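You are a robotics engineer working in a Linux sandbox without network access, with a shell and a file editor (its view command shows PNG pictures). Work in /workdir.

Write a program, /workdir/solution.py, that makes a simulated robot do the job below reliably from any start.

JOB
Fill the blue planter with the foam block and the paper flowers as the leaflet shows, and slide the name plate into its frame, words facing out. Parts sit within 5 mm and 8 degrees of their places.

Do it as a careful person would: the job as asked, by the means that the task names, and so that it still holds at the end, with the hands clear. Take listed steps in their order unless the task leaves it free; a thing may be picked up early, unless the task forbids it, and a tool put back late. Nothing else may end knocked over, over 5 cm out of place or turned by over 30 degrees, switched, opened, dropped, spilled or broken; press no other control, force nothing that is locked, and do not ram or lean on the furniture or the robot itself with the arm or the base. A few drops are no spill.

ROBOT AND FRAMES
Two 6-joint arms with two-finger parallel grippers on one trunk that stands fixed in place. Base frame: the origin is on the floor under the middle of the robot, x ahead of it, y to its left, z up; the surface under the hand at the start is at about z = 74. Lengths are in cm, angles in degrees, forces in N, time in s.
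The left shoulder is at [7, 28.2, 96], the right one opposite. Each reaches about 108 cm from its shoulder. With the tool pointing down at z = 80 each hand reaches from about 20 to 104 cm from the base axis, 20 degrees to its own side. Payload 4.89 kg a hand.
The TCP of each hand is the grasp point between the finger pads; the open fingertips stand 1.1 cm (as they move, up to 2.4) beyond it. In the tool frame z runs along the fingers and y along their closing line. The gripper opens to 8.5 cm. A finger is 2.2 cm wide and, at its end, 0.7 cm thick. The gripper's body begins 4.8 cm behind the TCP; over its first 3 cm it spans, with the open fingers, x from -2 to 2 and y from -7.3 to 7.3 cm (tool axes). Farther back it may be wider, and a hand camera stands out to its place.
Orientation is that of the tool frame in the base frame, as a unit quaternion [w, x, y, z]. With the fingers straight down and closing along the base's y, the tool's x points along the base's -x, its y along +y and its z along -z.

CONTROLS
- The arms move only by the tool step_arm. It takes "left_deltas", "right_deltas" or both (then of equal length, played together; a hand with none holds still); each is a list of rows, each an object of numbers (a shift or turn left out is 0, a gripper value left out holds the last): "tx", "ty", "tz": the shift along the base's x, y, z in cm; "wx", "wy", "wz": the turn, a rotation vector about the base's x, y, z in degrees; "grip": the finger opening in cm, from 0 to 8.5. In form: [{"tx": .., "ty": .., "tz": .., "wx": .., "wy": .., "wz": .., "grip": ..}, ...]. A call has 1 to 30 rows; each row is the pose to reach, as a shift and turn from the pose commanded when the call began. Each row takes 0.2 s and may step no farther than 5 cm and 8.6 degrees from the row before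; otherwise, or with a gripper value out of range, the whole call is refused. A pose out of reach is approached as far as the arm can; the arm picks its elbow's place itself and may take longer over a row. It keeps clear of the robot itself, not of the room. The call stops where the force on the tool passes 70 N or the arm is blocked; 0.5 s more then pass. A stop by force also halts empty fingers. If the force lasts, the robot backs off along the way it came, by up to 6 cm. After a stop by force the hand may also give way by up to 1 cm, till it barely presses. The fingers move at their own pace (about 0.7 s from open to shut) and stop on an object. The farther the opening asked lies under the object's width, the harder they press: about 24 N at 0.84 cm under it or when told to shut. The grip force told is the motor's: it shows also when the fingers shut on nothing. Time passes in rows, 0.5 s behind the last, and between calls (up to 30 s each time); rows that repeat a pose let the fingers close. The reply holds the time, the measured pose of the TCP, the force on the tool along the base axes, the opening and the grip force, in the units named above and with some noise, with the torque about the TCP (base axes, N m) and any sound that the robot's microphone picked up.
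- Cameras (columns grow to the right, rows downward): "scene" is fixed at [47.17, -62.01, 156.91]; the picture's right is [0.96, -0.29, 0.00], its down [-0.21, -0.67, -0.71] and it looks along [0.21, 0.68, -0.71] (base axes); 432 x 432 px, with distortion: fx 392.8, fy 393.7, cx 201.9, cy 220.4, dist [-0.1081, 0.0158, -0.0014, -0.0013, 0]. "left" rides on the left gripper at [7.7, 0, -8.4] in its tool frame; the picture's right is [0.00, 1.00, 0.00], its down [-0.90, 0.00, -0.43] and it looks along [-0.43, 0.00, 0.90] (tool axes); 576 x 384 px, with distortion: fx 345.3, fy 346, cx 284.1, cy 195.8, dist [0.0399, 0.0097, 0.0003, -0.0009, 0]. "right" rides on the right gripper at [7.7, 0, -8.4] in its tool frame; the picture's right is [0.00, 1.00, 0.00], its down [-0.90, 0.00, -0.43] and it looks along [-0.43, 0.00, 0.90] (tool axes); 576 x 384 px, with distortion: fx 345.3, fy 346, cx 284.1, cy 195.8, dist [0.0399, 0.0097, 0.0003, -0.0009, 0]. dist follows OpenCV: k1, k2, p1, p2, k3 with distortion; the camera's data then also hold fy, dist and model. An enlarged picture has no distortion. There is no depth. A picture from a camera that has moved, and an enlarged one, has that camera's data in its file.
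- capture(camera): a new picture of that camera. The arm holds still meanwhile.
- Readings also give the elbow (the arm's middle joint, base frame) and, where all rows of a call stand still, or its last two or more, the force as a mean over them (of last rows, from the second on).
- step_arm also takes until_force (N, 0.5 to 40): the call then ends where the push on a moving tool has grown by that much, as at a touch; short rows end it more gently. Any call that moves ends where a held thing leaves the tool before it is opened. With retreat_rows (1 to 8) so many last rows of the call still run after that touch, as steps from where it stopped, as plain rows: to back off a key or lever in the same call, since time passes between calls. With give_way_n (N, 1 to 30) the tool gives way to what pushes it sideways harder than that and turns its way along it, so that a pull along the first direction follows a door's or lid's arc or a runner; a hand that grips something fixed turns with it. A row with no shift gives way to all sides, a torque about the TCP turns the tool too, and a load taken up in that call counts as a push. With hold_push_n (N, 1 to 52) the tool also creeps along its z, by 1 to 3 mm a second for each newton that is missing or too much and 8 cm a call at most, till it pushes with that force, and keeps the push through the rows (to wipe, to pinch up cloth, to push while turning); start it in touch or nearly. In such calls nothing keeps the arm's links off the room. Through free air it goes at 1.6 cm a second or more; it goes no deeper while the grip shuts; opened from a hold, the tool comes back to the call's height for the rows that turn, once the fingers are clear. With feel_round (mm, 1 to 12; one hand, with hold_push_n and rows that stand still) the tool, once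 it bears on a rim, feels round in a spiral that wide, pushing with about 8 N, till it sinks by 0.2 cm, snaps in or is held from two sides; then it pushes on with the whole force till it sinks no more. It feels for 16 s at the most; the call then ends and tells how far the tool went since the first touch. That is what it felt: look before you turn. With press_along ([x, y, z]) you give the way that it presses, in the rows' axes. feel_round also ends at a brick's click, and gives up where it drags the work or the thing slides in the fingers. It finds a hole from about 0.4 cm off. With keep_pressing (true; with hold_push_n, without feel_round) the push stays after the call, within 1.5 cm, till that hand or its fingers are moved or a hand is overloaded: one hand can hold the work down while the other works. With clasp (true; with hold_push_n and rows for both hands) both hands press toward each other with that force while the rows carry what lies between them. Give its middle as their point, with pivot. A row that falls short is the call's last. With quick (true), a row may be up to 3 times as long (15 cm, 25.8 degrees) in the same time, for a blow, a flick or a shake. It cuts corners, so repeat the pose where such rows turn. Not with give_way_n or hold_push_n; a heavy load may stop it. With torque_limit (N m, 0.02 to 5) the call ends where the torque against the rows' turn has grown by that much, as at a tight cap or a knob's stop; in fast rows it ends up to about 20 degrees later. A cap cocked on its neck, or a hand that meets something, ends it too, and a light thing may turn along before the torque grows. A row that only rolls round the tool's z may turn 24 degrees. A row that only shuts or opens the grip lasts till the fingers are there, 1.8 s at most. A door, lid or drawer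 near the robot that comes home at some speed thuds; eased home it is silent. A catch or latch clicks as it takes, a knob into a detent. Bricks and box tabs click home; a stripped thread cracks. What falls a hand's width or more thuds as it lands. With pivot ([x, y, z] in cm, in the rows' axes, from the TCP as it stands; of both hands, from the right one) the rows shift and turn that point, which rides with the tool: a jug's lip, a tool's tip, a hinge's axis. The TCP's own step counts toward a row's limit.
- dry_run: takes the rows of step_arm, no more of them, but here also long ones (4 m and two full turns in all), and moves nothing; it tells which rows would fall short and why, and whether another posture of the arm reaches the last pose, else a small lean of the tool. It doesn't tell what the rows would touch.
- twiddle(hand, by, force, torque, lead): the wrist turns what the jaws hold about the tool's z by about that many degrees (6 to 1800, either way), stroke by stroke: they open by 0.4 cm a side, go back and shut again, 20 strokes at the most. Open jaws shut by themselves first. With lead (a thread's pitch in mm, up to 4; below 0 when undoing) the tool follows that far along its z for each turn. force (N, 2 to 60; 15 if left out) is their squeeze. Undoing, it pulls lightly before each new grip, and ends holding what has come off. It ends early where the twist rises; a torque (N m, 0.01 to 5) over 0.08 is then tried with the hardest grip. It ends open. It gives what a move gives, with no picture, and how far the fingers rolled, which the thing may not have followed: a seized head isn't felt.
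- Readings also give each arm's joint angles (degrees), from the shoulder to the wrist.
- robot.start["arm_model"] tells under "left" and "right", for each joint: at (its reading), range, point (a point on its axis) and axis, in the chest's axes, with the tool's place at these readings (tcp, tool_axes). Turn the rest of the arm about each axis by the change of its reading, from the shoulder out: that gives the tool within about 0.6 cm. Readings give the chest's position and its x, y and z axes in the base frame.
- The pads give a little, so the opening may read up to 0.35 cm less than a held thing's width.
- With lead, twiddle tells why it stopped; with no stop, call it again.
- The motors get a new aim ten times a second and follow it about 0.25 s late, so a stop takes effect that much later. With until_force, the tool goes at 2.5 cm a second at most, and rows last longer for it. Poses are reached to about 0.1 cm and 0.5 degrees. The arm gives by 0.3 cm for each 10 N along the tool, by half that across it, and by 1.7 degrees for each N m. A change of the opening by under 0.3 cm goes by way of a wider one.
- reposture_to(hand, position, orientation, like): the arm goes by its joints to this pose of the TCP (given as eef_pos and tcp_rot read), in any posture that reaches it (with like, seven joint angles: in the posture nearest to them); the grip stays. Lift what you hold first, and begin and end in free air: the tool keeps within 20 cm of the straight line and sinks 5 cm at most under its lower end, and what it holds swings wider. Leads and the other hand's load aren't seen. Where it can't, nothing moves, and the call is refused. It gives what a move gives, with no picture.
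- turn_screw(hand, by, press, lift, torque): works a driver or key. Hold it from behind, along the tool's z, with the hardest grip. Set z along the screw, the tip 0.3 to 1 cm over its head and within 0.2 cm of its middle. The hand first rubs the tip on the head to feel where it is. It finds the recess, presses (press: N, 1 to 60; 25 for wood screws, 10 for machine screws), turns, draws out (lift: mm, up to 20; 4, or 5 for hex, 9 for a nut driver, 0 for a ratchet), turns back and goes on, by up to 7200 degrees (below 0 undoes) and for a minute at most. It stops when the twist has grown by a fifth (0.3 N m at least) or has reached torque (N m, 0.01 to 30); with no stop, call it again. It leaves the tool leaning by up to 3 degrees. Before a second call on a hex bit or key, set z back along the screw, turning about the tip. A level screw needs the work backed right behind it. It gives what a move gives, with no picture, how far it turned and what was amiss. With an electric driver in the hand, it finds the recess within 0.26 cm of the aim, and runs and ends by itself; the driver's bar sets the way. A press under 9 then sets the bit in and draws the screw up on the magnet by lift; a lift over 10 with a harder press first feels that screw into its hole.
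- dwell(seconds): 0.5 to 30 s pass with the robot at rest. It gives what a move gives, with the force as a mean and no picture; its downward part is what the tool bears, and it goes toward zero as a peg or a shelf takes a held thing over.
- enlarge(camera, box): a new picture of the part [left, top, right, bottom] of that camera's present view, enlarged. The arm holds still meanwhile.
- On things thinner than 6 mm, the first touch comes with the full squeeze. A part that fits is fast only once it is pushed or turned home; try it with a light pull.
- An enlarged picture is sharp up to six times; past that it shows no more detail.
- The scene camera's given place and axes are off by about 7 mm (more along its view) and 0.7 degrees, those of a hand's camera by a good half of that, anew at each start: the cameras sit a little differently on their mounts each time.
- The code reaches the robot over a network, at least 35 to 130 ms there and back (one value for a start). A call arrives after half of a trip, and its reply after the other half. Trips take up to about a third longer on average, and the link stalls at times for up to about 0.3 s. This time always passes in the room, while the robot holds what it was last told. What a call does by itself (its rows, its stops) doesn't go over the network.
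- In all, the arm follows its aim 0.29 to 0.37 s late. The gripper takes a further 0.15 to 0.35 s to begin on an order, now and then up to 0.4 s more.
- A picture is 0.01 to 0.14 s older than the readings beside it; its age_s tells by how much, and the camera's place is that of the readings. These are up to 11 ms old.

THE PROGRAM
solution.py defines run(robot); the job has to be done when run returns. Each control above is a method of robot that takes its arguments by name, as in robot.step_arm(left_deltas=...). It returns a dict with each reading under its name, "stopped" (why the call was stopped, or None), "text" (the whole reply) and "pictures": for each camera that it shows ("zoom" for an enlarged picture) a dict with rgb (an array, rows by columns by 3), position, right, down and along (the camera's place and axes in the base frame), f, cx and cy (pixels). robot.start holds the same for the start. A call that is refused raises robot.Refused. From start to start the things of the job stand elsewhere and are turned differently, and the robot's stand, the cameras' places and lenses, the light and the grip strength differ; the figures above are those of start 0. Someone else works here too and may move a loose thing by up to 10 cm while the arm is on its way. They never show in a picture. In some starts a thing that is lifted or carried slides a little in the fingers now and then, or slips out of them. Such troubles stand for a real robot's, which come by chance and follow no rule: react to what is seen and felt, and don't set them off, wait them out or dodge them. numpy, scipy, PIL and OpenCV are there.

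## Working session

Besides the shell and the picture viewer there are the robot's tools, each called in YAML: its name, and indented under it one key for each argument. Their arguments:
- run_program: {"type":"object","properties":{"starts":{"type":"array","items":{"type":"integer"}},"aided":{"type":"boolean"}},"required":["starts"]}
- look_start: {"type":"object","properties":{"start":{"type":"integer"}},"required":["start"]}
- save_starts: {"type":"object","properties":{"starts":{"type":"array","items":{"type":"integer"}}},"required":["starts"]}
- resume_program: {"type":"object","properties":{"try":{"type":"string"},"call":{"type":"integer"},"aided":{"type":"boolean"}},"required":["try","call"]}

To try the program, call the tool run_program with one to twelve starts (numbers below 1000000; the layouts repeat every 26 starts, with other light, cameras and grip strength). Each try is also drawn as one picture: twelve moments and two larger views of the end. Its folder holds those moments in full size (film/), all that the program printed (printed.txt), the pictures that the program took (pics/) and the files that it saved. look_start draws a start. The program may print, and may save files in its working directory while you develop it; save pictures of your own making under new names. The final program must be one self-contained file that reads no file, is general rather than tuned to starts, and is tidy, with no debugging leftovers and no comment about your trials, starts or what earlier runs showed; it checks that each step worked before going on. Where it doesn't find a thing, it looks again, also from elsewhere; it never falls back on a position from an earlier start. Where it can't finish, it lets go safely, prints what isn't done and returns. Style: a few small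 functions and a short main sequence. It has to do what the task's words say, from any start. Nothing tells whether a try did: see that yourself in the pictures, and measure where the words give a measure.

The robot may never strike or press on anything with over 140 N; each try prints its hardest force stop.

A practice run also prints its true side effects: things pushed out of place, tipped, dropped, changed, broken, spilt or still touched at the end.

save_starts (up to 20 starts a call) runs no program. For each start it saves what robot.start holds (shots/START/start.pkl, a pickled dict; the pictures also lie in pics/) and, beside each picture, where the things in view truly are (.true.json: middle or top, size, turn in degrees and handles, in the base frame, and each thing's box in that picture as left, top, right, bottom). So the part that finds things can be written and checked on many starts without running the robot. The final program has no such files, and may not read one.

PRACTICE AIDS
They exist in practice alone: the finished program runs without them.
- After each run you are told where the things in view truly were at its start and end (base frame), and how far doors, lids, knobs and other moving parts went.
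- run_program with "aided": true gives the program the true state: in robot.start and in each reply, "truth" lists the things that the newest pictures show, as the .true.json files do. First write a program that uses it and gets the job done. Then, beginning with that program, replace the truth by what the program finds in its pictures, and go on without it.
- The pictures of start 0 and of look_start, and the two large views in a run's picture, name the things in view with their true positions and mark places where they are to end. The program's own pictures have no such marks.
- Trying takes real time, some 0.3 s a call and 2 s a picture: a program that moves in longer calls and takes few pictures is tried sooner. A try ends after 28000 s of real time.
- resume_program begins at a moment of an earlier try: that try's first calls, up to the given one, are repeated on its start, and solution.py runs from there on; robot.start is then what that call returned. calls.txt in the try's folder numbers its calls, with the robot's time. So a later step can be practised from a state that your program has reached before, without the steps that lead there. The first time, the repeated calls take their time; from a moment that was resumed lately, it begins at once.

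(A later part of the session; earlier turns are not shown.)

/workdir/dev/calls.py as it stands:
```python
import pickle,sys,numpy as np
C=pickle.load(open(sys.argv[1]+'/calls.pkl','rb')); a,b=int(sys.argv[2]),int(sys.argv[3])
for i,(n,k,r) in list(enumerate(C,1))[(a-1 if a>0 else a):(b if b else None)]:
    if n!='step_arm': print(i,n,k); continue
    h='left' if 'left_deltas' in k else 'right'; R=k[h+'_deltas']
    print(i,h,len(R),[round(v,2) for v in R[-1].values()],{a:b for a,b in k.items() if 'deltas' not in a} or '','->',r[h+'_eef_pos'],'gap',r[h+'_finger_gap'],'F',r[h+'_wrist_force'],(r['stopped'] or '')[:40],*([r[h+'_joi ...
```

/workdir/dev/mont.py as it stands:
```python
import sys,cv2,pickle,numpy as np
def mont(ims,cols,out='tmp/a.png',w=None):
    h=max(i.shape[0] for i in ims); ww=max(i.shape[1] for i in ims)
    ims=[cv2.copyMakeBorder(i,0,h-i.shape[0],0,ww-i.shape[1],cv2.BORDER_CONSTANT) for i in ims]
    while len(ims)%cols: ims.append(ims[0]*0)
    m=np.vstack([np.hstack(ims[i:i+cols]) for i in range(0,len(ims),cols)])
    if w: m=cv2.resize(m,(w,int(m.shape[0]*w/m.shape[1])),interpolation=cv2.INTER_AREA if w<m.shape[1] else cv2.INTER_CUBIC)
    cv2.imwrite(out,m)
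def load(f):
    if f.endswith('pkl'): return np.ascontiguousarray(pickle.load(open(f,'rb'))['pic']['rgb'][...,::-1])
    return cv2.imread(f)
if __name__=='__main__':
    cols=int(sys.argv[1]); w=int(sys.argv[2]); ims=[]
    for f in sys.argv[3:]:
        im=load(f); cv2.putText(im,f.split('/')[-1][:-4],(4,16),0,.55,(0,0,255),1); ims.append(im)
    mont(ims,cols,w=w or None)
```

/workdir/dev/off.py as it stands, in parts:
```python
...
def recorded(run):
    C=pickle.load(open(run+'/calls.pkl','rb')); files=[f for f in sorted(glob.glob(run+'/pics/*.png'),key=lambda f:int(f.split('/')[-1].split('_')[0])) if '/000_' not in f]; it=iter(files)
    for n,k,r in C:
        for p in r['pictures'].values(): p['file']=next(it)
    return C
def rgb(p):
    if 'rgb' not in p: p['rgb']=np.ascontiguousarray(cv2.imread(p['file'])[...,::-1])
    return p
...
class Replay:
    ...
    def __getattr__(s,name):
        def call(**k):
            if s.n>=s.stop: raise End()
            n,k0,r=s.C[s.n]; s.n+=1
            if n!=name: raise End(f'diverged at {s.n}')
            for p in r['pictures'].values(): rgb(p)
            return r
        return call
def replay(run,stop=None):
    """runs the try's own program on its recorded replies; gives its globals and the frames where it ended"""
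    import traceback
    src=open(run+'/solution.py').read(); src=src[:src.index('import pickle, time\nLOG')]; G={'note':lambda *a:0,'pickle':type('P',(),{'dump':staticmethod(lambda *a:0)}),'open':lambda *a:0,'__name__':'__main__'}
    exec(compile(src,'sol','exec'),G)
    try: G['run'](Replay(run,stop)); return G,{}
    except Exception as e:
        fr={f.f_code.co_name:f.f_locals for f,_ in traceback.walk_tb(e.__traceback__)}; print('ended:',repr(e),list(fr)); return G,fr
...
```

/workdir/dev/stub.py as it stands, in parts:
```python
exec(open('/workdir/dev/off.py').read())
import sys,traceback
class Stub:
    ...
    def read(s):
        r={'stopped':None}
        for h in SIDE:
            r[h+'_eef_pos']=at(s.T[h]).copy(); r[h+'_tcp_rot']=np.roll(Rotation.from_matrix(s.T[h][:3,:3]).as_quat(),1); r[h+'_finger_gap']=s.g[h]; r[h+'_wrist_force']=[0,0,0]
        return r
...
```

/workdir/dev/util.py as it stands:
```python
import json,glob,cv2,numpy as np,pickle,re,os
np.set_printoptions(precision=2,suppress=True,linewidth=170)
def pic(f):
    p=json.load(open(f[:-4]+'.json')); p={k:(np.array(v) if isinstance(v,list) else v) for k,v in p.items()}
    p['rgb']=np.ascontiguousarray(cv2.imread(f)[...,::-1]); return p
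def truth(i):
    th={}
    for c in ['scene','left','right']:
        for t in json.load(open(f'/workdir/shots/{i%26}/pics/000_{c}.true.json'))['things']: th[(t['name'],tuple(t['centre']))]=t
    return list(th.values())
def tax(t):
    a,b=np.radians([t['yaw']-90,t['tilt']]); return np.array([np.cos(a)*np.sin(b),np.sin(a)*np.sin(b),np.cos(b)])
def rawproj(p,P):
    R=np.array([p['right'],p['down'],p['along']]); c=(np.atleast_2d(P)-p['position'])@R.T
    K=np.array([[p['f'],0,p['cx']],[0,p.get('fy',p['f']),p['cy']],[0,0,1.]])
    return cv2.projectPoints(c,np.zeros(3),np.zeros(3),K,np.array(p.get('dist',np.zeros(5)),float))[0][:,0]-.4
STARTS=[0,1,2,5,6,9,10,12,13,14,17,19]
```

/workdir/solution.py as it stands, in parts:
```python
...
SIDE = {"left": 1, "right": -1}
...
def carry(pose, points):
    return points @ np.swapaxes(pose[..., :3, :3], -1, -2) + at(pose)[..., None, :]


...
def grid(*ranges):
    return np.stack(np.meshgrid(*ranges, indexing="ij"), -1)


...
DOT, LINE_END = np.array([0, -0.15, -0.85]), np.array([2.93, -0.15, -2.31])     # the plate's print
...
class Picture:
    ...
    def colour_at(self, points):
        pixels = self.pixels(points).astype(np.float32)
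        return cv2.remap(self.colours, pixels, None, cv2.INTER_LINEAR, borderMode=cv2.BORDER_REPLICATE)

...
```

run_program:
  starts: [26,29,32,39]

```text
start 26: the program ran to its end; ended at 2022 s after 671 calls; force stops 0; side effects: none; picture: runs/014_start26/film.png
truly, at the start (base frame, cm): blue planter middle [73.4, 3.5, 76.3], turned -90.0 degrees; dry foam block middle [63.9, 8.3, 76.6], turned -80.0 degrees; red crepe tulip middle [80.5, 35.8, 75.2], turned 11.0 degrees; yellow crepe tulip middle [84.9, 13.1, 75.2], turned -157.0 degrees; purple crepe tulip middle [86.7, 22.8, 75.2], turned -166.0 degrees; orange crepe tulip middle [54.2, 20.6, 75.2], turned -33.0 degrees; white crepe daisy middle [80.3, -32.9, 75.2], turned -125.0 degrees; pink crepe daisy middle [60.0, -27.0, 75.2], turned 25.0 degrees; white crepe daisy middle [85.5, -24.7, 75.2], turned 73.0 degrees; name plate middle [59.8, -18.5, 76.9], turned -90.0 degrees; slotted block middle [59.8, -18.5, 74.9], turned -90.0 degrees; stem block middle [74.8, -20.0, 75.7], turned -90.0 degrees; black shafted roller middle [75.8, -40.5, 80.8], turned -90.0 degrees; brass bush middle [64.8, -41.0, 74.9], turned -90.0 degrees; stem block middle [70.8, 27.0, 76.2], turned -90.0 degrees; brass bush middle [64.8, -47.0, 74.9], turned -90.0 degrees
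truly, at the end (base frame, cm): blue planter middle [73.6, 3.2, 76.3], turned -90.0 degrees; dry foam block middle [73.8, 3.3, 77.4], turned -90.0 degrees; red crepe tulip middle [75.1, 11.6, 85.8], turned 127.0 degrees; yellow crepe tulip middle [75.3, 5.8, 85.8], turned 48.0 degrees; purple crepe tulip middle [75.1, 0.3, 85.8], turned 155.0 degrees; orange crepe tulip middle [75.3, -4.7, 85.8], turned 93.0 degrees; white crepe daisy middle [72.6, 8.7, 80.3], turned 95.0 degrees; pink crepe daisy middle [72.5, 3.3, 80.3], turned 90.0 degrees; white crepe daisy middle [72.5, -2.1, 80.3], turned 90.0 degrees; name plate middle [70.4, 3.1, 77.6], turned -90.0 degrees; black thumb nut middle [61.8, -57.0, 74.8], turned -90.0 degrees; brass bush middle [64.8, -47.0, 74.9], turned -90.0 degrees; brass bush middle [64.8, -41.0, 74.9], turned -90.0 degrees; black thumb nut middle [61.8, -64.0, 74.8], turned -90.0 degrees
Looking again, because the red tulip does not go in.
Looking again, because the fingers did not get the red tulip.
Looking again, because the planter is not to be seen.
Looking again, because the planter is not to be seen.
Looking again, because the planter is not to be seen.
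The planter is filled.

start 29: the program ran to its end; ended at 1520 s after 525 calls; force stops 0; side effects: none; picture: runs/014_start29/film.png
truly, at the start (base frame, cm): blue planter middle [73.4, -6.5, 76.3], turned -90.0 degrees; dry foam block middle [62.8, -7.0, 76.6], turned 96.0 degrees; red crepe tulip middle [89.8, 17.0, 75.4], turned -145.0 degrees; yellow crepe tulip middle [79.2, -13.4, 75.2], turned -15.0 degrees; purple crepe tulip middle [85.8, 16.2, 75.2], turned -12.0 degrees; orange crepe tulip middle [56.4, 14.0, 75.2], turned 155.0 degrees; white crepe daisy middle [90.0, -43.9, 75.2], turned 76.0 degrees; pink crepe daisy middle [85.7, -26.3, 75.2], turned -11.0 degrees; white crepe daisy middle [66.9, -43.7, 75.2], turned -121.0 degrees; name plate middle [57.8, -28.1, 76.9], turned -95.0 degrees; stem block middle [74.8, -30.0, 75.7], turned -90.0 degrees; slotted block middle [57.8, -28.1, 74.9], turned -95.0 degrees; black shafted roller middle [75.8, -50.5, 80.8], turned -90.0 degrees; brass bush middle [64.8, -51.0, 74.9], turned -90.0 degrees; silver shafted roller middle [75.8, -57.5, 80.4], turned -90.0 degrees; roller block middle [75.8, -54.0, 75.3], turned -90.0 degrees
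truly, at the end (base frame, cm): blue planter middle [73.6, -6.5, 76.3], turned -90.0 degrees; dry foam block middle [73.9, -6.5, 77.4], turned -90.0 degrees; red crepe tulip middle [75.2, 1.4, 85.8], turned -23.0 degrees; yellow crepe tulip middle [75.4, -3.8, 85.8], turned 48.0 degrees; purple crepe tulip middle [87.4, 21.2, 75.1], turned -20.0 degrees; orange crepe tulip middle [75.2, -14.7, 85.8], turned 91.0 degrees; white crepe daisy middle [90.0, -43.9, 75.2], turned 76.0 degrees; pink crepe daisy middle [85.7, -26.3, 75.2], turned -11.0 degrees; white crepe daisy middle [66.9, -43.7, 75.2], turned -121.0 degrees; name plate middle [70.3, -6.5, 77.6], turned -90.0 degrees; brass bush middle [64.8, -51.0, 74.9], turned -90.0 degrees; brass bush middle [64.8, -57.0, 74.9], turned -90.0 degrees; slotted block middle [58.3, -28.3, 74.9], turned -77.0 degrees; black thumb nut middle [61.8, -67.0, 74.8], turned -90.0 degrees
Looking again, because the plate is not to be seen in the fingers.
Looking again, because the fingers did not get the yellow tulip.
Looking again, because the plate is not to be seen in the fingers.
Looking again, because the plate is not to be seen in the fingers.
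Looking again, because the plate is not to be seen in the fingers.
Looking again, because the purple tulip slipped out of the fingers.
Looking again, because the purple tulip slipped out of the fingers.
Not done, or not seen to be done: purple tulip, white daisy, pink daisy, white daisy.

start 32: the program ran to its end; ended at 1558 s after 537 calls; force stops 0; side effects: none; picture: runs/014_start32/film.png
truly, at the start (base frame, cm): blue planter middle [69.6, -8.0, 76.3], turned 102.0 degrees; dry foam block middle [53.9, -16.2, 76.6], turned -82.0 degrees; red crepe tulip middle [84.9, 11.7, 75.2], turned -172.0 degrees; yellow crepe tulip middle [60.4, 19.0, 75.0], turned -29.0 degrees; purple crepe tulip middle [58.4, 1.0, 75.2], turned 8.0 degrees; orange crepe tulip middle [79.2, 8.2, 75.2], turned -165.0 degrees; white crepe daisy middle [86.0, -40.4, 75.2], turned -76.0 degrees; pink crepe daisy middle [66.0, -44.0, 75.2], turned -143.0 degrees; white crepe daisy middle [84.8, -20.9, 75.2], turned 71.0 degrees; name plate middle [59.8, -33.5, 76.9], turned -90.0 degrees; slotted block middle [59.8, -33.5, 74.9], turned -90.0 degrees; stem block middle [74.8, -35.0, 75.7], turned -90.0 degrees; stem block middle [70.8, 12.0, 76.2], turned -90.0 degrees; brass bush middle [64.8, -56.0, 74.9], turned -90.0 degrees; brass bush middle [64.8, -62.0, 74.9], turned -90.0 degrees; silver shafted roller middle [75.8, -62.5, 80.4], turned -90.0 degrees
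truly, at the end (base frame, cm): blue planter middle [69.2, -8.1, 76.3], turned -77.0 degrees; dry foam block middle [69.5, -7.9, 77.4], turned -77.0 degrees; red crepe tulip middle [69.1, 0.5, 85.8], turned 87.0 degrees; yellow crepe tulip middle [70.2, -4.7, 85.8], turned 90.0 degrees; purple crepe tulip middle [71.5, -10.4, 85.8], turned 105.0 degrees; orange crepe tulip middle [72.4, -15.7, 85.8], turned -34.0 degrees; white crepe daisy middle [69.5, -13.4, 80.4], turned 113.0 degrees; pink crepe daisy middle [68.2, -8.2, 80.3], turned 141.0 degrees; white crepe daisy middle [67.1, -2.9, 80.3], turned 106.0 degrees; name plate middle [66.0, -8.8, 77.6], turned -77.0 degrees; slotted block middle [59.8, -33.5, 74.9], turned -90.0 degrees; brass bush middle [64.8, -56.0, 74.9], turned -90.0 degrees; brass bush middle [64.8, -62.0, 74.9], turned -90.0 degrees
Looking again, because the planter is not to be seen.
Looking again, because the planter is not to be seen.
Looking again, because the planter is not to be seen.
Looking again, because the planter is not to be seen.
Looking again, because the planter is not to be seen.
Looking again, because the planter is not to be seen.
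Not done, or not seen to be done: name plate, foam block, red tulip, yellow tulip, purple tulip, orange tulip, white daisy, pink daisy, white daisy.

start 39: the program ran to its end; ended at 1609 s after 530 calls; force stops 0; side effects: none; picture: runs/014_start39/film.png
truly, at the start (base frame, cm): blue planter middle [70.2, -7.0, 76.3], turned -74.0 degrees; dry foam block middle [56.6, -5.0, 76.6], turned 90.0 degrees; red crepe tulip middle [65.0, 5.3, 80.5], turned -144.0 degrees; yellow crepe tulip middle [82.4, -0.3, 75.2], turned 7.0 degrees; purple crepe tulip middle [78.1, 2.9, 75.2], turned -179.0 degrees; orange crepe tulip middle [82.5, 10.6, 75.2], turned -172.0 degrees; white crepe daisy middle [82.9, -16.3, 75.2], turned -15.0 degrees; pink crepe daisy middle [65.0, -42.6, 75.2], turned -170.0 degrees; white crepe daisy middle [95.1, -30.0, 75.2], turned -51.0 degrees; name plate middle [55.7, -24.3, 76.9], turned -101.0 degrees; stem block middle [70.3, 16.6, 76.2], turned -90.0 degrees; slotted block middle [55.7, -24.3, 74.9], turned -101.0 degrees; stem block middle [74.8, -30.0, 75.7], turned -90.0 degrees; black shafted roller middle [75.8, -50.5, 80.8], turned -90.0 degrees; brass bush middle [64.8, -51.0, 74.9], turned -90.0 degrees; silver shafted roller middle [75.8, -57.5, 80.4], turned -90.0 degrees
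truly, at the end (base frame, cm): blue planter middle [70.4, -7.0, 76.3], turned -74.0 degrees; dry foam block middle [70.9, -6.8, 77.4], turned -74.0 degrees; red crepe tulip middle [70.1, 1.3, 85.8], turned -99.0 degrees; yellow crepe tulip middle [71.2, -3.7, 85.8], turned 122.0 degrees; purple crepe tulip middle [72.8, -8.8, 85.8], turned 159.0 degrees; orange crepe tulip middle [74.4, -14.2, 85.8], turned 19.0 degrees; white crepe daisy middle [71.1, -12.3, 80.4], turned 140.0 degrees; pink crepe daisy middle [69.6, -7.2, 80.3], turned 107.0 degrees; white crepe daisy middle [68.1, -2.0, 80.3], turned 105.0 degrees; name plate middle [67.4, -7.8, 77.6], turned -74.0 degrees; brass bush middle [64.8, -51.0, 74.9], turned -90.0 degrees; brass bush middle [64.8, -57.0, 74.9], turned -90.0 degrees; slotted block middle [55.7, -24.3, 74.9], turned -101.0 degrees; black thumb nut middle [61.8, -67.0, 74.8], turned -90.0 degrees
Looking again, because the planter is not to be seen.
Looking again, because the planter is not to be seen.
Looking again, because the planter is not to be seen.
Looking again, because the planter is not to be seen.
Looking again, because the planter is not to be seen.
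Looking again, because the planter is not to be seen.
Not done, or not seen to be done: name plate, foam block, red tulip, yellow tulip, purple tulip, orange tulip, white daisy, pink daisy, white daisy.
```

```bash
cd /workdir; cat runs/014_start29/log.txt | grep -v "undone\|green in" | cut -c1-170 | head -90
```

```text
[48] calibrated [68, 84] 0.009 [62.77 -6.98 79.2 ]
[48] scene 74.0 planter [73.67 -6.48 78.6 ] -90.0 foam [62.77 -6.98 79.2 ] []
[48] loose red tulip [89.7 17.2 75.4] purple tulip [85.8 16.4 75.1] orange tulip [56.2 13.8 75.1] white daisy [ 66.7 -43.5  75.2] white daisy [ 90.1 -43.9  75.2] pink dai
[52] measure plate 110 moved [ 0.07  0.33 -0.09  0.    0.    0.85] at [ 57.82 -28.1   79.  ]
[52] pick plate right 1.82 tool z [ 0.  0. -1.] grasp [0.   0.   1.08] [ 0.  0. -1.]
[60] gap 0.26 [0.05 0.07 0.07]
[65] measure planter 145 moved [-0.04 -0.01  0.    0.    0.    0.19] at [73.66 -6.44 78.6 ]
[66] measure plate 11 moved [-0.14  0.    0.93  0.   36.21 -0.  ] at [67.12 -6.32 87.67]
[66] TROUBLE the plate is not to be seen in the fingers
[69]   robot: stopped in row 6 (right hand): the force on the tool changed by as much as was asked; the commanded pose now lies on the row's line, as far along as the too
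[103] scene 74.0 planter [73.7  -6.48 78.6 ] -89.9 foam [62.77 -6.98 79.19] []
[103] loose red tulip [89.7 17.2 75.4] yellow tulip [ 79.2 -13.2  75.1] purple tulip [85.8 16.5 75.1] orange tulip [56.2 13.8 75.2] pink daisy [ 85.7 -26.5  75.2] white d
[103] pick yellow tulip right -1.4 tool z [-0.18  0.03 -0.98] grasp [2.35 0.   5.02] [-1.    0.   -0.09]
[106] measure yellow tulip 42 moved [ 0.   -0.04  0.08 -0.83  0.    0.  ] at [80.86 -4.48 74.25]
[110] gap 0.02 [0.08 0.03 0.39]
[112] TROUBLE the fingers did not get the yellow tulip
[144] scene 74.0 planter [73.7  -6.47 78.6 ] -89.9 foam [62.77 -6.98 79.19] []
[144] loose red tulip [89.7 17.2 75.4] yellow tulip [ 79.5 -13.3  75.2] purple tulip [85.8 16.5 75.1] orange tulip [56.2 13.8 75.1] white daisy [ 66.7 -43.5  75.2] pink d
[144] pick yellow tulip right -11.3 tool z [ 0.19  0.22 -0.96] grasp [ 1.01  0.   16.07] [-0.94  0.   -0.34]
[147] measure yellow tulip 56 moved [-0.    0.01 -0.08  0.22  0.   -0.  ] at [80.82 -4.34 74.24]
[151] gap 3.54 [-0.01  0.   -0.02]
[163] measure plate 98 moved [ 0.18  0.38 -0.08  0.    0.    0.3 ] at [ 57.86 -28.21  79.02]
[163] pick plate right 1.82 tool z [ 0.  0. -1.] grasp [0.   0.   1.08] [ 0.  0. -1.]
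[169] gap 0.28 [-0.01 -0.01  0.05]
[174] measure planter 113 moved [-0.03 -0.05  0.    0.    0.    0.36] at [73.64 -6.44 78.6 ]
[175] measure plate 14 moved [-0.22  0.    1.1   0.   36.64  0.  ] at [67.04 -6.28 87.86]
[175] TROUBLE the plate is not to be seen in the fingers
[212] scene 74.0 planter [73.69 -6.46 78.6 ] -89.9 foam [62.78 -6.98 79.19] []
[212] loose red tulip [89.7 17.2 75.4] yellow tulip [52.2 -8.8 75.1] purple tulip [85.8 16.5 75.1] orange tulip [56.2 13.9 75.2] pink daisy [ 85.7 -26.4  75.2] white dais
[217] measure plate 98 moved [ 0.26 -0.18 -0.06  0.    0.   -6.03] at [ 57.82 -28.26  79.04]
[217] pick plate right 1.82 tool z [ 0.  0. -1.] grasp [0.   0.   1.08] [ 0.  0. -1.]
[223] gap 0.31 [ 0.05 -0.01 -0.01]
[228] measure planter 112 moved [-0.05 -0.05  0.    0.    0.    0.38] at [73.64 -6.4  78.6 ]
[229] measure plate 11 moved [-0.    0.    0.98  0.   34.69 -0.  ] at [67.12 -6.47 87.7 ]
[229] TROUBLE the plate is not to be seen in the fingers
[231]   robot: stopped in row 16 (right hand): the force on the tool changed by as much as was asked; the commanded pose now lies on the row's line, as far along as the t
[265] scene 74.0 planter [73.68 -6.48 78.6 ] -89.9 foam [62.77 -6.98 79.2 ] []
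[265] loose red tulip [89.7 17.2 75.3] yellow tulip [52.2 -8.8 75.2] purple tulip [85.8 16.4 75.1] orange tulip [56.2 13.9 75.2] pink daisy [ 85.7 -26.4  75.1] white dais
[270] measure plate 76 moved [-0.13  0.57  0.23  0.    0.    8.57] at [ 58.08 -27.93  79.33]
[270] pick plate right 1.84 tool z [ 0.  0. -1.] grasp [0.   0.   1.08] [ 0.  0. -1.]
[276] gap 0.28 [-0.01  0.01 -0.04]
[281] measure planter 121 moved [-0.07 -0.01  0.    0.    0.   -0.  ] at [73.68 -6.41 78.6 ]
[282] measure plate 10 moved [ 0.09  0.    1.23 -0.   30.27 -0.  ] at [66.98 -6.53 88.01]
[282] TROUBLE the plate is not to be seen in the fingers
[285]   robot: stopped in row 3 (right hand): the force on the tool changed by as much as was asked; the commanded pose now lies on the row's line, as far along as the to
[319] scene 74.0 planter [73.7  -6.47 78.6 ] -89.9 foam [62.77 -6.98 79.2 ] []
[319] loose red tulip [89.7 17.2 75.3] yellow tulip [52.2 -8.8 75.1] purple tulip [85.8 16.5 75.1] orange tulip [56.2 13.8 75.1] white daisy [ 90.  -43.9  75.2] white dai
[325] measure plate 80 moved [-0.13  0.14  0.79  0.    0.    9.38] at [ 58.13 -27.87  79.89]
[325] pick plate right 1.86 tool z [ 0.  0. -1.] grasp [0.   0.   1.08] [ 0.  0. -1.]
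[331] gap 0.29 [-0.    0.05  0.01]
[336] measure planter 115 moved [-0.04 -0.03  0.    0.    0.    0.33] at [73.67 -6.43 78.6 ]
[337] measure plate 74 moved [ 0.13 -0.   -0.4   0.   -8.05  0.  ] at [67.1  -6.64 86.36]
[340] ease True 25 [-0.   -0.02 -0.  ] [0.6, 0.7, -0.2]
[344] measure planter 159 moved [-0.01  0.04  0.    0.    0.   -0.23] at [73.7  -6.41 78.6 ]
[345] measure plate 105 moved [ 0.06  0.   -0.02  0.    0.35  0.  ] at [70.09 -6.48 79.78]
[345] pick foam right 1.14 tool z [ 0.  0. -1.] grasp [0.   0.   0.74] [ 0.  0. -1.]
[350] measure foam 14 moved [-0.04 -0.04  0.    0.    0.    0.06] at [62.82 -7.02 79.2 ]
[354] gap 5.19 [ 0.04 -0.06 -0.03]
[360] measure planter 71 moved [0.05 0.03 0.   0.   0.   0.33] at [73.73 -6.47 78.6 ]
[361] measure foam 10 moved [ 0.12  0.   -0.08  0.    0.21 -0.  ] at [65.73 -6.56 88.91]
[364] ease True 28 [ 0.03 -0.    0.03] [0.1, -0.7, -0.6]
[368] measure planter 84 moved [-0.03  0.11  0.    0.    0.   -0.67] at [73.84 -6.44 78.6 ]
[369] measure foam 42 moved [ 0.11 -0.03 -0.02  0.    0.09  0.49] at [73.81 -6.55 79.98]
[369] pick yellow tulip right 0.18 tool z [ 0.06  0.31 -0.95] grasp [2.01 0.   5.49] [-0.91  0.   -0.41]
[374] measure yellow tulip 48 moved [ 0.   -0.03  0.09 -0.06 -0.   -0.  ] at [54.17 -0.12 74.26]
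[378] gap 0.6 [ 0.03  0.02 -0.04]
[385] measure planter 122 moved [-0.05 -0.02  0.    0.    0.    0.19] at [73.82 -6.39 78.6 ]
[385] measure foam 23 moved [ 0.1   0.05  0.   -0.    0.    0.  ] at [73.85 -6.6  79.98]
[385] measure yellow tulip 49 moved [ 0.15  0.02 -0.08  0.04  0.14 -0.  ] at [67.66 -3.93 81.19]
[388] ease True 13 [ 0.04  0.02 -0.07] [-1.0, -0.8, -0.1]
[396] measure yellow tulip 26 moved [ 0.    0.   -0.28  0.38 -1.44  0.  ] at [75.12 -3.88 76.5 ]
[396] pick orange tulip right 0.37 tool z [-0.14 -0.28 -0.95] grasp [2.01 0.   5.49] [-0.91  0.   -0.41]
[399] measure orange tulip 51 moved [ 0.    0.   -0.01 -0.01  0.   -0.  ] at [52.44  5.71 74.25]
[403] gap 0.59 [ 0.04 -0.02  0.02]
[410] measure planter 70 moved [ 0.1   0.    0.    0.    0.   -0.07] at [73.82 -6.49 78.6 ]
[410] measure foam 6 moved [-0.17 -0.03  0.   -0.    0.   -0.  ] at [73.81 -6.52 79.98]
[410] measure orange tulip 52 moved [0.07 0.   0.09 0.57 0.16 0.  ] at [ 67.86 -14.79  81.43]
[413] ease True 13 [-0.02  0.04 -0.03] [0.8, -0.1, -0.2]
[420] measure orange tulip 31 moved [-0.   -0.   -0.13 -1.08  0.78  0.  ] at [ 75.18 -14.6   76.64]
[420] pick red tulip left -9.25 tool z [ 0.33 -0.38 -0.87] grasp [ 1.7   0.   14.91] [-0.91  0.    0.42]
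[424] measure red tulip 19 moved [-0.    0.04  0.06  0.16 -0.    0.  ] at [86.14 25.38 74.81]
[428] gap 3.69 [-0.02 -0.    0.01]
[435] pick red tulip right -1.15 tool z [-0.16 -0.27 -0.95] grasp [1.69 0.   5.35] [-0.91  0.   -0.41]
[440] measure red tulip 46 moved [ 0.   -0.13  0.11 -2.2  -0.   -0.  ] at [55.47 -8.9  74.55]
[444] gap 0.6 [ 0.07 -0.01  0.  ]
[453] measure planter 145 moved [-0.13 -0.02  0.    0.    0.    0.05] at [73.81 -6.35 78.6 ]
[453] measure foam 10 moved [ 0.06  0.06  0.   -0.    0.    0.  ] at [73.86 -6.45 79.98]
[453] measure red tulip 55 moved [ 0.41  0.02 -0.07  0.46 -2.74 -0.03] at [67.31  1.46 81.23]
[456] ease True 13 [ 0.08 -0.01  0.  ] [0.5, 0.4, -0.8]
[463] measure red tulip 28 moved [ 0.   -0.   -0.19 -1.47 -0.42  0.  ] at [75.09  1.67 76.61]
```

View /workdir/runs/014_start29/film.png

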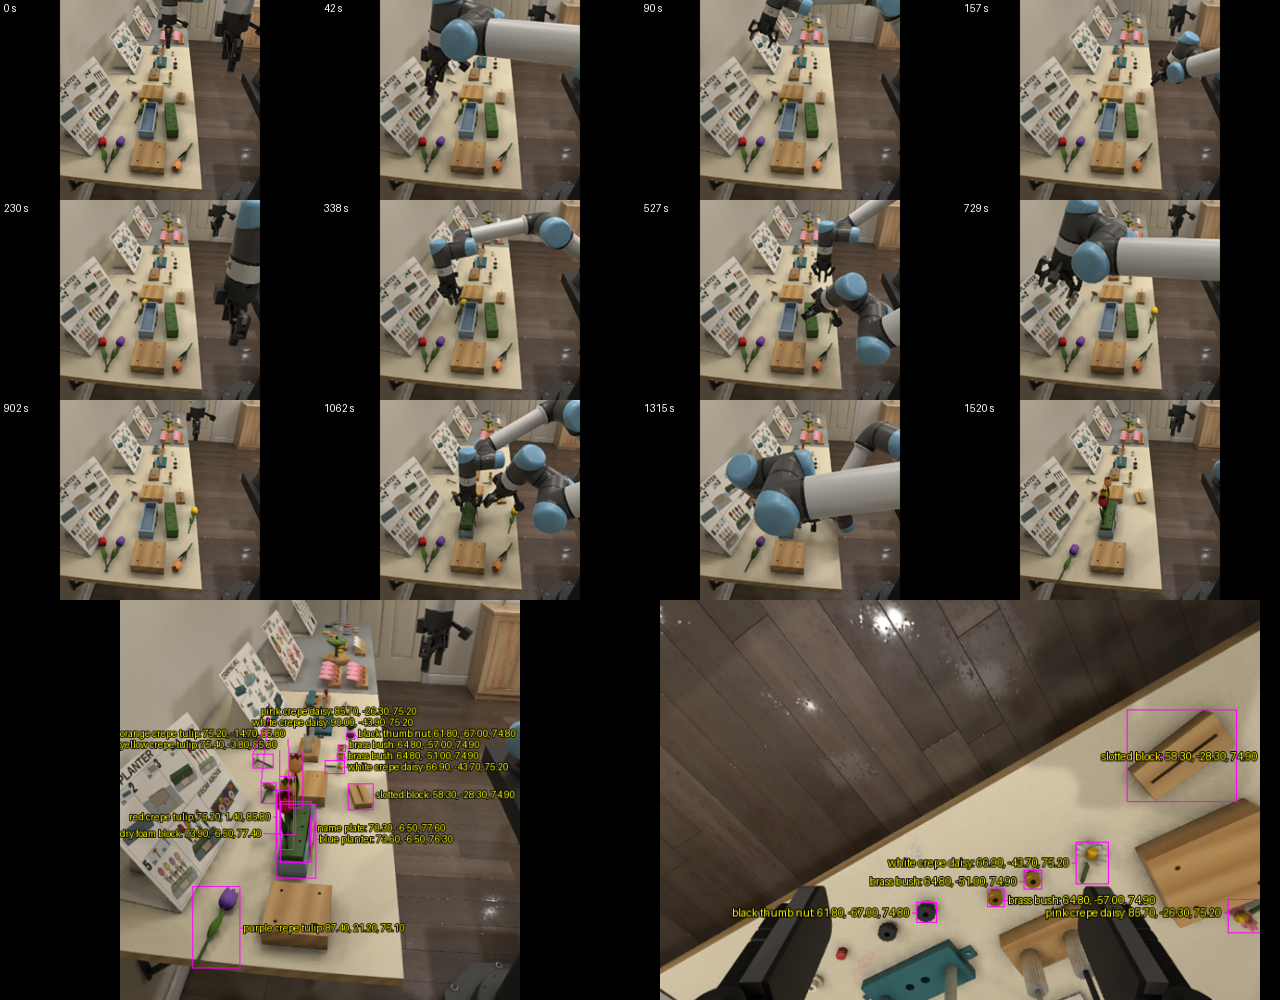

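```bash
cd /workdir && cat > dev/show.py <<'E'
import sys; exec(open('/workdir/dev/off.py').read())
run=sys.argv[1]; C=recorded(run); fs=[]
for a in sys.argv[4:]:
    lo,hi=(list(map(int,a.split('-')))*2)[:2] if '-' not in a else map(int,a.split('-'))
    for i in range(lo,hi+1):
        for p in C[i-1][2]['pictures'].values():
            im=cv2.imread(p['file']); im=cv2.resize(im,(576,384),interpolation=cv2.INTER_AREA); cv2.putText(im,f"{i} {C[i-1][1]['camera']}",(4,16),0,.55,(0,0,255),2); fs.append(im)
mont(fs,int(sys.argv[2]),w=int(sys.argv[3]))
E
python3 dev/show.py runs/014_start29 3 1500 64-66 106 337 424;  cat runs/014_start29/log.txt | grep -v "undone\|green in" | cut -c1-170 | tail -n +91 | grep -v " 0 moved"
```

```text
[463] pick purple tulip left 0.81 tool z [ 0.05  0.32 -0.95] grasp [2.01 0.   5.49] [-0.91  0.   -0.41]
[467] measure purple tulip 49 moved [ 0.   -0.05  0.1   0.06 -0.   -0.  ] at [87.53 25.19 74.26]
[471] gap 0.6 [ 0.03  0.02 -0.02]
[472]   robot: stopped in row 10 (left hand): the held thing left the tool; the commanded pose is now the measured one ['stopped in row 10 (left hand): the held thing lef
[472] TROUBLE the purple tulip slipped out of the fingers
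[508] measure red tulip 77 moved [ 0.   -0.   -0.21 -1.28 -0.06 -0.  ] at [75.12  1.63 76.59]
[508] measure yellow tulip 51 moved [ 0.   -0.   -0.19 -0.31 -1.27  0.  ] at [75.12 -3.77 76.61]
[508] measure purple tulip 3 moved [  0.07  -0.02  -0.29  -1.13 -10.45  -0.24] at [75.06 -9.15 76.51]
[508] measure orange tulip 92 moved [-0.   -0.   -0.25 -1.16  0.38  0.  ] at [ 75.13 -14.57  76.55]
[508] scene 74.0 planter [73.82 -6.47 78.6 ] -90.0 foam [73.82 -6.47 80.  ] [0, 1, 3]
[508] loose purple tulip [85.9 16.9 75.1] pink daisy [ 85.6 -26.5  75.2] white daisy [ 66.7 -43.5  75.2]
[512] measure plate 141 moved [ 0.04  0.05 -0.05  0.    0.    0.  ] at [70.26 -6.51 79.75]
[512] pick purple tulip left 0.76 tool z [ 0.05  0.31 -0.95] grasp [2.01 0.   5.49] [-0.91  0.   -0.41]
[518] measure purple tulip 47 moved [0.   0.01 0.02 0.23 0.   0.  ] at [87.56 25.64 74.25]
[522] gap 0.58 [-0.    0.01 -0.01]
[524]   robot: stopped in row 7 (left hand): the held thing left the tool; the commanded pose is now the measured one ['heard: thud', 'stopped in row 7 (left hand): the h
[524] TROUBLE the purple tulip slipped out of the fingers
[525] cpu 89 robot time 1519.6
```

View /workdir/tmp/a.png

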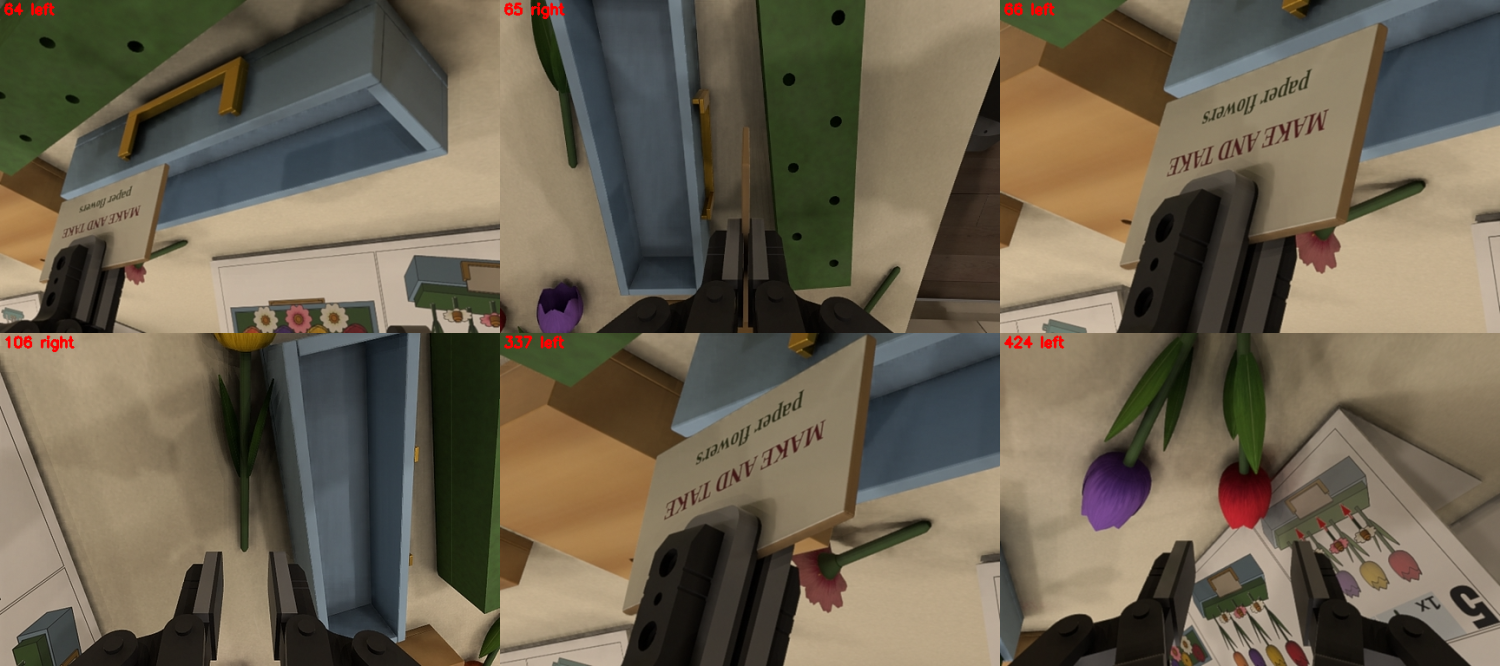

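```bash
cd /workdir && cat > tmp/t1.py <<'E'
exec(open('dev/off.py').read())
np.set_printoptions(precision=2,suppress=True)
run='runs/014_start29'
G,fr=replay(run,66)
rig=fr['run']['rig']
E
sed -n 1,3p tmp/t1.py >/dev/null; cat >> dev/off.py <<'E'
def measures(run,stop=None):
    """replays a try and keeps the arguments of its measure calls"""
    src=open(run+'/solution.py').read(); src=src[:src.index('import pickle, time\nLOG')]
    import types,copy; M=types.ModuleType('sol'); sys.modules['sol']=M; G=M.__dict__; G.update(note=lambda *a:0,print=lambda *a:0)
    exec(compile(src,'sol','exec'),G); R=Replay(run,stop); out=[]; m=G['measure']
    def spy(part,pictures,free,*a,**k):
        e=dict(n=R.n,name=str(part),pose=part.pose.copy(),pictures=list(pictures),free=free,part=copy.copy(part),tool={h:G['Arms'].pose(type('A',(),{'reading':R.last}),h) for h in SIDE}); r=m(part,pictures,free,*a,**k); e.update(ok=r,after=part.pose.copy()); out.append(e); return r
    G['measure']=spy
    try: G['run'](R)
    except End as e: print('ended',R.n,e)
    return out
E
python3 - <<'E'
s=open('/workdir/dev/off.py').read()
s=s.replace("            for p in r['pictures'].values(): rgb(p)\n            return r","            for p in r['pictures'].values(): rgb(p)\n            if 'left_eef_pos' in r: s.last=r\n            return r")
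open('/workdir/dev/off.py','w').write(s)
E
cat > tmp/t1.py <<'E'
exec(open('dev/off.py').read())
np.set_printoptions(precision=2,suppress=True)
M=measures('runs/014_start29',67); e=M[-1]; print(e['name'],e['n'])
picture,pose=e['pictures'][0],e['pose']; reach=1.0
step, margin = 0.04, reach + 0.8
patch = grid(np.arange(-3 - margin, 3 + margin, step), [DOT[1]], np.arange(LINE_END[2] - margin, DOT[2] + margin, step))[:, 0]
col=picture.colour_at(carry(pose, patch))
red, green, blue = np.log(np.moveaxis(col + 8, -1, 0))
ink = np.ones(red.shape, bool)
for tint in (red - green, red + blue - 2 * green):
    ink &= ndimage.gaussian_filter(tint, 0.7) > np.percentile(tint[len(tint) // 6:-len(tint) // 6], 40) + 0.17
f=lambda a: np.ascontiguousarray(np.swapaxes(a,0,1)[::-1])
mont([f(col[...,::-1].clip(0,255).astype('u1')),f(np.repeat(ink[...,None],3,2).astype('u1')*255)],2,w=1200)
E
python3 tmp/t1.py
```

```text
ended 67 
plate 66
```

View /workdir/tmp/a.png

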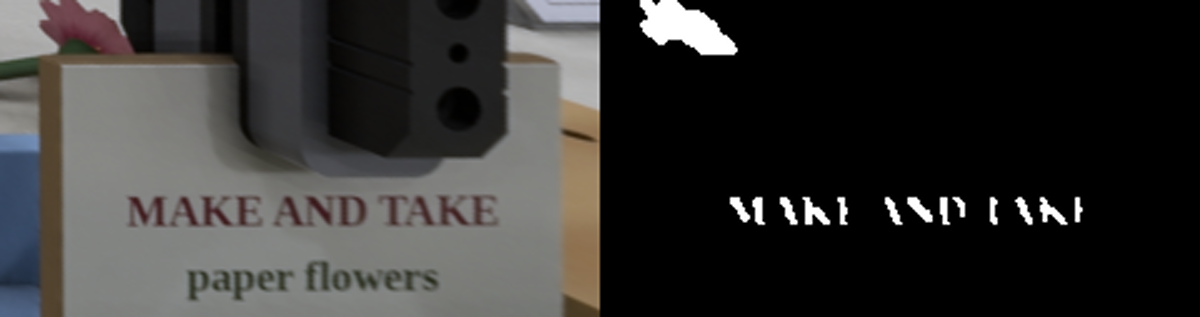

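```bash
cd /workdir && python3 dev/calls.py runs/014_start29 107 112; python3 dev/calls.py runs/014_start29 468 473;  python3 dev/calls.py runs/014_start29 519 525 x; grep -v "undone\|green in\| 0 moved" runs/014_start26/log.txt | cut -c1-170 | sed -n '1,200p' | awk '/pick red/{f=1} f' | head -60
```

```text
107 right 2 [-0.04, -0.07, 0.03, -0.16, -0.05, -0.82]  -> [81.78, -9.56, 84.84] gap 1.97 F [-0.6, 0.2, 0.8] 
108 right 15 [-1.26, 0.23, -6.87, -0.0, 0.0, -0.0] {'until_force': 4} -> [80.51, -9.23, 78.02] gap 1.97 F [0.3, 0.0, 0.6] 
109 right 7 [-0.18, 0.02, -0.99, -0.0, 0.0, 0.0] {'until_force': 4} -> [80.31, -9.24, 77.09] gap 1.97 F [-0.2, 0.6, -0.5] 
110 right 2 [0.0]  -> [80.41, -9.23, 77.41] gap 0.02 F [-0.1, -0.2, 7.0] 
111 right 2 [1.98]  -> [80.41, -9.23, 77.44] gap 2.0 F [-0.1, -0.5, 0.2] 
112 right 15 [1.43, -0.24, 7.87, 0.0, 0.0, 0.0]  -> [81.71, -9.49, 84.92] gap 2.0 F [0.7, 0.6, -0.5] 
468 left 2 [0.04, -0.1, -0.01, 0.0, 0.01, 0.06]  -> [86.2, 17.43, 84.38] gap 1.98 F [-0.4, -1.6, 1.1] 
469 left 16 [0.35, 2.23, -6.64, 0.0, 0.0, -0.0] {'until_force': 4} -> [86.53, 19.68, 77.69] gap 1.98 F [-0.1, 0.0, -0.3] 
470 left 6 [0.05, 0.32, -0.94, 0.0, 0.0, 0.0] {'until_force': 4} -> [86.6, 20.01, 76.74] gap 1.98 F [0.3, 0.3, 0.0] 
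471 left 2 [0.0]  -> [86.6, 20.01, 76.74] gap 0.6 F [-0.1, 0.2, 0.4] 
472 left 15 [0.0, 0.0, 8.0, 0.0, 0.0, 0.0]  -> [86.56, 20.01, 81.3] gap 0.01 F [-0.6, -0.5, 0.6] stopped in row 10 (left hand): the held 
473 left 16 [-25.69, 15.44, 14.73, -11.8, -13.48, 62.71]  -> [60.76, 35.45, 96.1] gap 0.01 F [-1.2, -0.1, -0.3] 
519 left 2 [0.03, -0.03, -0.0, 0.01, 0.02, 0.23]  -> [86.2, 17.98, 84.4] gap 2.01 F [-0.7, 0.0, 0.5]  [12.8, 58.5, 0.0, 47.2, 104.6, 108.5, -87.9] [-0.106, 0.761, 0.628, 0.121]
520 left 16 [0.35, 2.18, -6.65, 0.0, 0.0, 0.0] {'until_force': 4} -> [86.68, 20.08, 77.75] gap 2.01 F [0.1, 0.2, -0.2]  [11.3, 62.0, 0.0, 50.8, 112.2, 108.5, -89.5] [-0.106, 0.761, 0.628, 0.121]
521 left 7 [0.02, 0.33, -0.95, 0.0, 0.0, 0.0] {'until_force': 4} -> [86.62, 20.46, 76.78] gap 2.01 F [0.8, -0.2, 0.3]  [11.1, 62.4, 0.0, 51.5, 113.3, 108.5, -89.7] [-0.106, 0.761, 0.628, 0.121]
522 left 2 [0.0]  -> [86.62, 20.46, 76.78] gap 0.58 F [-0.2, 1.3, 0.0]  [11.0, 62.5, 0.0, 51.3, 113.0, 108.5, -89.2] [-0.106, 0.758, 0.632, 0.121]
523 left 15 [0.0, 0.0, 8.0, 0.0, 0.0, 0.0]  -> [86.65, 20.44, 84.8] gap 0.58 F [-0.4, 0.4, -0.5]  [11.1, 57.7, 0.0, 48.4, 105.3, 108.5, -89.2] [-0.106, 0.758, 0.632, 0.121]
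524 left 21 [-8.21, -4.94, 25.21, -13.27, -18.41, 20.21]  -> [84.83, 21.58, 95.97] gap 0.0 F [0.5, 0.0, -1.0] stopped in row 7 (left hand): the held t [9.8, 49.1, 0.0, 47.5, 96.8, 105.9, -89.5] [-0.087, 0.755, 0.642, 0.106]
525 left 27 [-44.83, 26.42, 12.03, -11.16, -16.41, 131.08]  -> [39.91, 48.0, 107.96] gap 0.0 F [-0.2, 0.0, 0.1]  [-32.9, -24.0, 0.0, 117.8, 93.5, 90.0, -0.3] [-0.002, -0.281, 0.96, -0.001]
[169] pick red tulip left 0.04 tool z [-0.03  0.31 -0.95] grasp [2.01 0.   5.49] [-0.91  0.   -0.41]
[174] measure red tulip 54 moved [-0.    0.02 -0.02 -0.05 -0.    0.  ] at [79.8  44.88 74.29]
[178] gap 0.6 [-0.07  0.03 -0.01]
[185] measure planter 39 moved [0.   0.   0.   0.   0.   0.06] at [73.93  3.11 78.64]
[205] measure planter 33 moved [-0.03 -0.01  0.    0.    0.    0.05] at [73.92  3.12 78.64]
[225] measure planter 35 moved [ 0.02 -0.02  0.    0.    0.   -0.06] at [73.92  3.1  78.64]
[245] measure planter 38 moved [-0.02  0.    0.    0.    0.    0.16] at [73.94  3.12 78.64]
[265] measure planter 35 moved [ 0.02 -0.03  0.    0.    0.   -0.05] at [73.92  3.09 78.64]
[285] measure planter 36 moved [0.02 0.   0.   0.   0.   0.08] at [73.93  3.09 78.64]
[300] TROUBLE the red tulip does not go in
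[341] measure red tulip 1 moved [ 0.01 -0.01 -0.26 -7.25  1.64 -0.23] at [75.17 11.27 76.58]
[341] measure yellow tulip 71 moved [ 0.   -0.   -0.15 -0.92 -1.15 -0.  ] at [75.2   5.86 76.69]
[341] measure orange tulip 60 moved [-0.    0.   -0.22  1.47  0.13 -0.  ] at [75.24 -4.94 76.62]
[341] scene 74.04 planter [73.91  3.15 78.64] -89.8 foam [73.91  3.15 80.04] [1, 3]
[341] loose red tulip [81.2 36.1 75.2] purple tulip [86.7 22.7 75.2] white daisy [ 80.2 -32.8  75.2] white daisy [ 85.6 -24.7  75.2] pink daisy [ 60.  -27.1  75.3]
[345] measure plate 138 moved [ 0.01  0.19 -0.13  0.    0.   -0.19] at [70.49  3.13 79.71]
[345] pick red tulip left 0.09 tool z [-0.06  0.31 -0.95] grasp [2.01 0.   5.49] [-0.91  0.   -0.41]
[350] measure red tulip 53 moved [-0.    0.03 -0.1   0.21  0.   -0.  ] at [79.71 44.99 74.28]
[354] gap 0.0 [-0.03  0.    0.1 ]
[356] TROUBLE the fingers did not get the red tulip
[391] measure red tulip 6 moved [-0.05 -0.11  0.46  1.07 -1.04 -0.03] at [75.27 11.39 77.3 ]
[391] measure yellow tulip 71 moved [ 0.   -0.   -0.13 -0.95 -1.03 -0.  ] at [75.23  5.87 76.71]
[391] measure orange tulip 65 moved [-0.    0.   -0.24  1.44  0.17 -0.  ] at [75.26 -4.93 76.6 ]
[391] measure white daisy 4 moved [-0.25 -0.16  2.92 21.15 -7.73  1.2 ] at [72.91 -2.08 79.76]
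[391] scene 74.04 planter [73.94  3.17 78.64] -89.9 foam [73.94  3.17 80.04] [1, 3]
[391] loose red tulip [80.1 37.  75.2] purple tulip [86.7 22.6 75.2] white daisy [ 80.2 -32.8  75.2] white daisy [ 85.5 -24.7  75.3] pink daisy [ 60.  -27.1  75.3]
[395] measure plate 138 moved [ 0.02  0.15 -0.12  0.    0.   -0.17] at [70.48  3.14 79.72]
[395] pick red tulip left 0.07 tool z [ 0.01  0.31 -0.95] grasp [2.01 0.   5.49] [-0.91  0.   -0.41]
[401] measure red tulip 53 moved [ 0.   -0.09 -0.01 -0.37 -0.    0.  ] at [80.82 45.9  74.29]
[405] gap 0.6 [ 0.01 -0.04 -0.02]
[412] measure planter 40 moved [ 0.07 -0.01  0.    0.    0.    0.15] at [73.93  3.09 78.64]
[412] measure foam 6 moved [-0.14  0.04  0.    0.    0.    0.  ] at [73.98  3.23 80.04]
[412] measure red tulip 52 moved [-0.05 -0.06  0.12 -0.96  0.04 -0.  ] at [68.01 11.28 81.4 ]
[415] ease True 13 [-0.1   0.03  0.1 ] [-0.7, 0.1, 0.8]
[422] measure red tulip 31 moved [-0.    0.   -0.19  1.31  0.93  0.  ] at [75.24 11.34 76.65]
[422] pick purple tulip left 0.89 tool z [ 0.18 -0.3  -0.94] grasp [2.17 0.   5.56] [-0.91  0.   -0.41]
[427] measure purple tulip 45 moved [-0.   -0.    0.19  0.05  0.    0.  ] at [87.55 13.92 74.31]
[431] gap 0.6 [-0.02 -0.   -0.03]
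[438] measure planter 80 moved [-0.02 -0.03  0.    0.    0.   -0.11] at [73.91  3.12 78.64]
[438] measure foam 10 moved [-0.01 -0.08  0.    0.    0.   -0.  ] at [73.87  3.26 80.04]
[438] measure purple tulip 58 moved [ 0.15 -0.01 -0.15  0.19 -0.39  0.  ] at [67.9   0.55 81.32]
[441] ease True 13 [-0.08 -0.05  0.06] [0.7, 0.2, 0.7]
[448] measure purple tulip 29 moved [ 0.   -0.   -0.24 -1.62 -0.02 -0.  ] at [75.18  0.57 76.6 ]
[448] pick white daisy right 0.3 tool z [ 0.22 -0.16 -0.96] grasp [1.59 0.   3.92] [-0.86  0.   -0.52]
[453] measure white daisy 51 moved [ 0.   -0.01 -0.01  0.05 -0.    0.  ] at [ 83.1  -34.85  74.29]
[457] gap 0.61 [-0.11  0.08  0.01]
[465] measure planter 92 moved [-0.16  0.    0.    0.    0.   -0.18] at [73.91  3.28 78.64]
[465] measure foam 10 moved [ 0.2  -0.03  0.    0.    0.    0.  ] at [73.85  3.23 80.04]
[465] measure white daisy 47 moved [-0.02 -0.04 -0.17 -1.82  1.33 -0.03] at [65.76  8.45 83.8 ]
[468] ease True 8 [-0.    0.06 -0.11] [0.6, 0.1, -0.5]
[475] measure white daisy 36 moved [-0.    0.    0.04  0.9   0.06 -0.  ] at [72.55  8.63 76.88]
[475] pick pink daisy right -0.97 tool z [-0.06  0.12 -0.99] grasp [1.69 0.   4.14] [-0.91  0.   -0.41]
[479] measure pink daisy 51 moved [ 0.    0.04 -0.05 -0.07  0.    0.  ] at [ 58.49 -23.87  74.28]
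[483] gap 0.6 [-0.01  0.05  0.01]
[490] measure planter 78 moved [ 0.08 -0.09  0.    0.    0.    0.12] at [73.82  3.2  78.64]
[490] measure foam 6 moved [-0.14  0.    0.    0.    0.   -0.  ] at [73.76  3.29 80.04]
[490] measure pink daisy 46 moved [-0.04  0.04  0.1   1.11  0.03 -0.  ] at [65.28  3.1  82.74]
[493] ease True 9 [0.02 0.01 0.04] [0.2, -0.3, 0.1]
[502] measure pink daisy 36 moved [-0.   -0.    0.04  0.66 -0.21  0.  ] at [72.46  3.29 76.88]
[502] pick white daisy right -1.16 tool z [-0.14  0.04 -0.99] grasp [1.69 0.   4.14] [-0.91  0.   -0.41]
```

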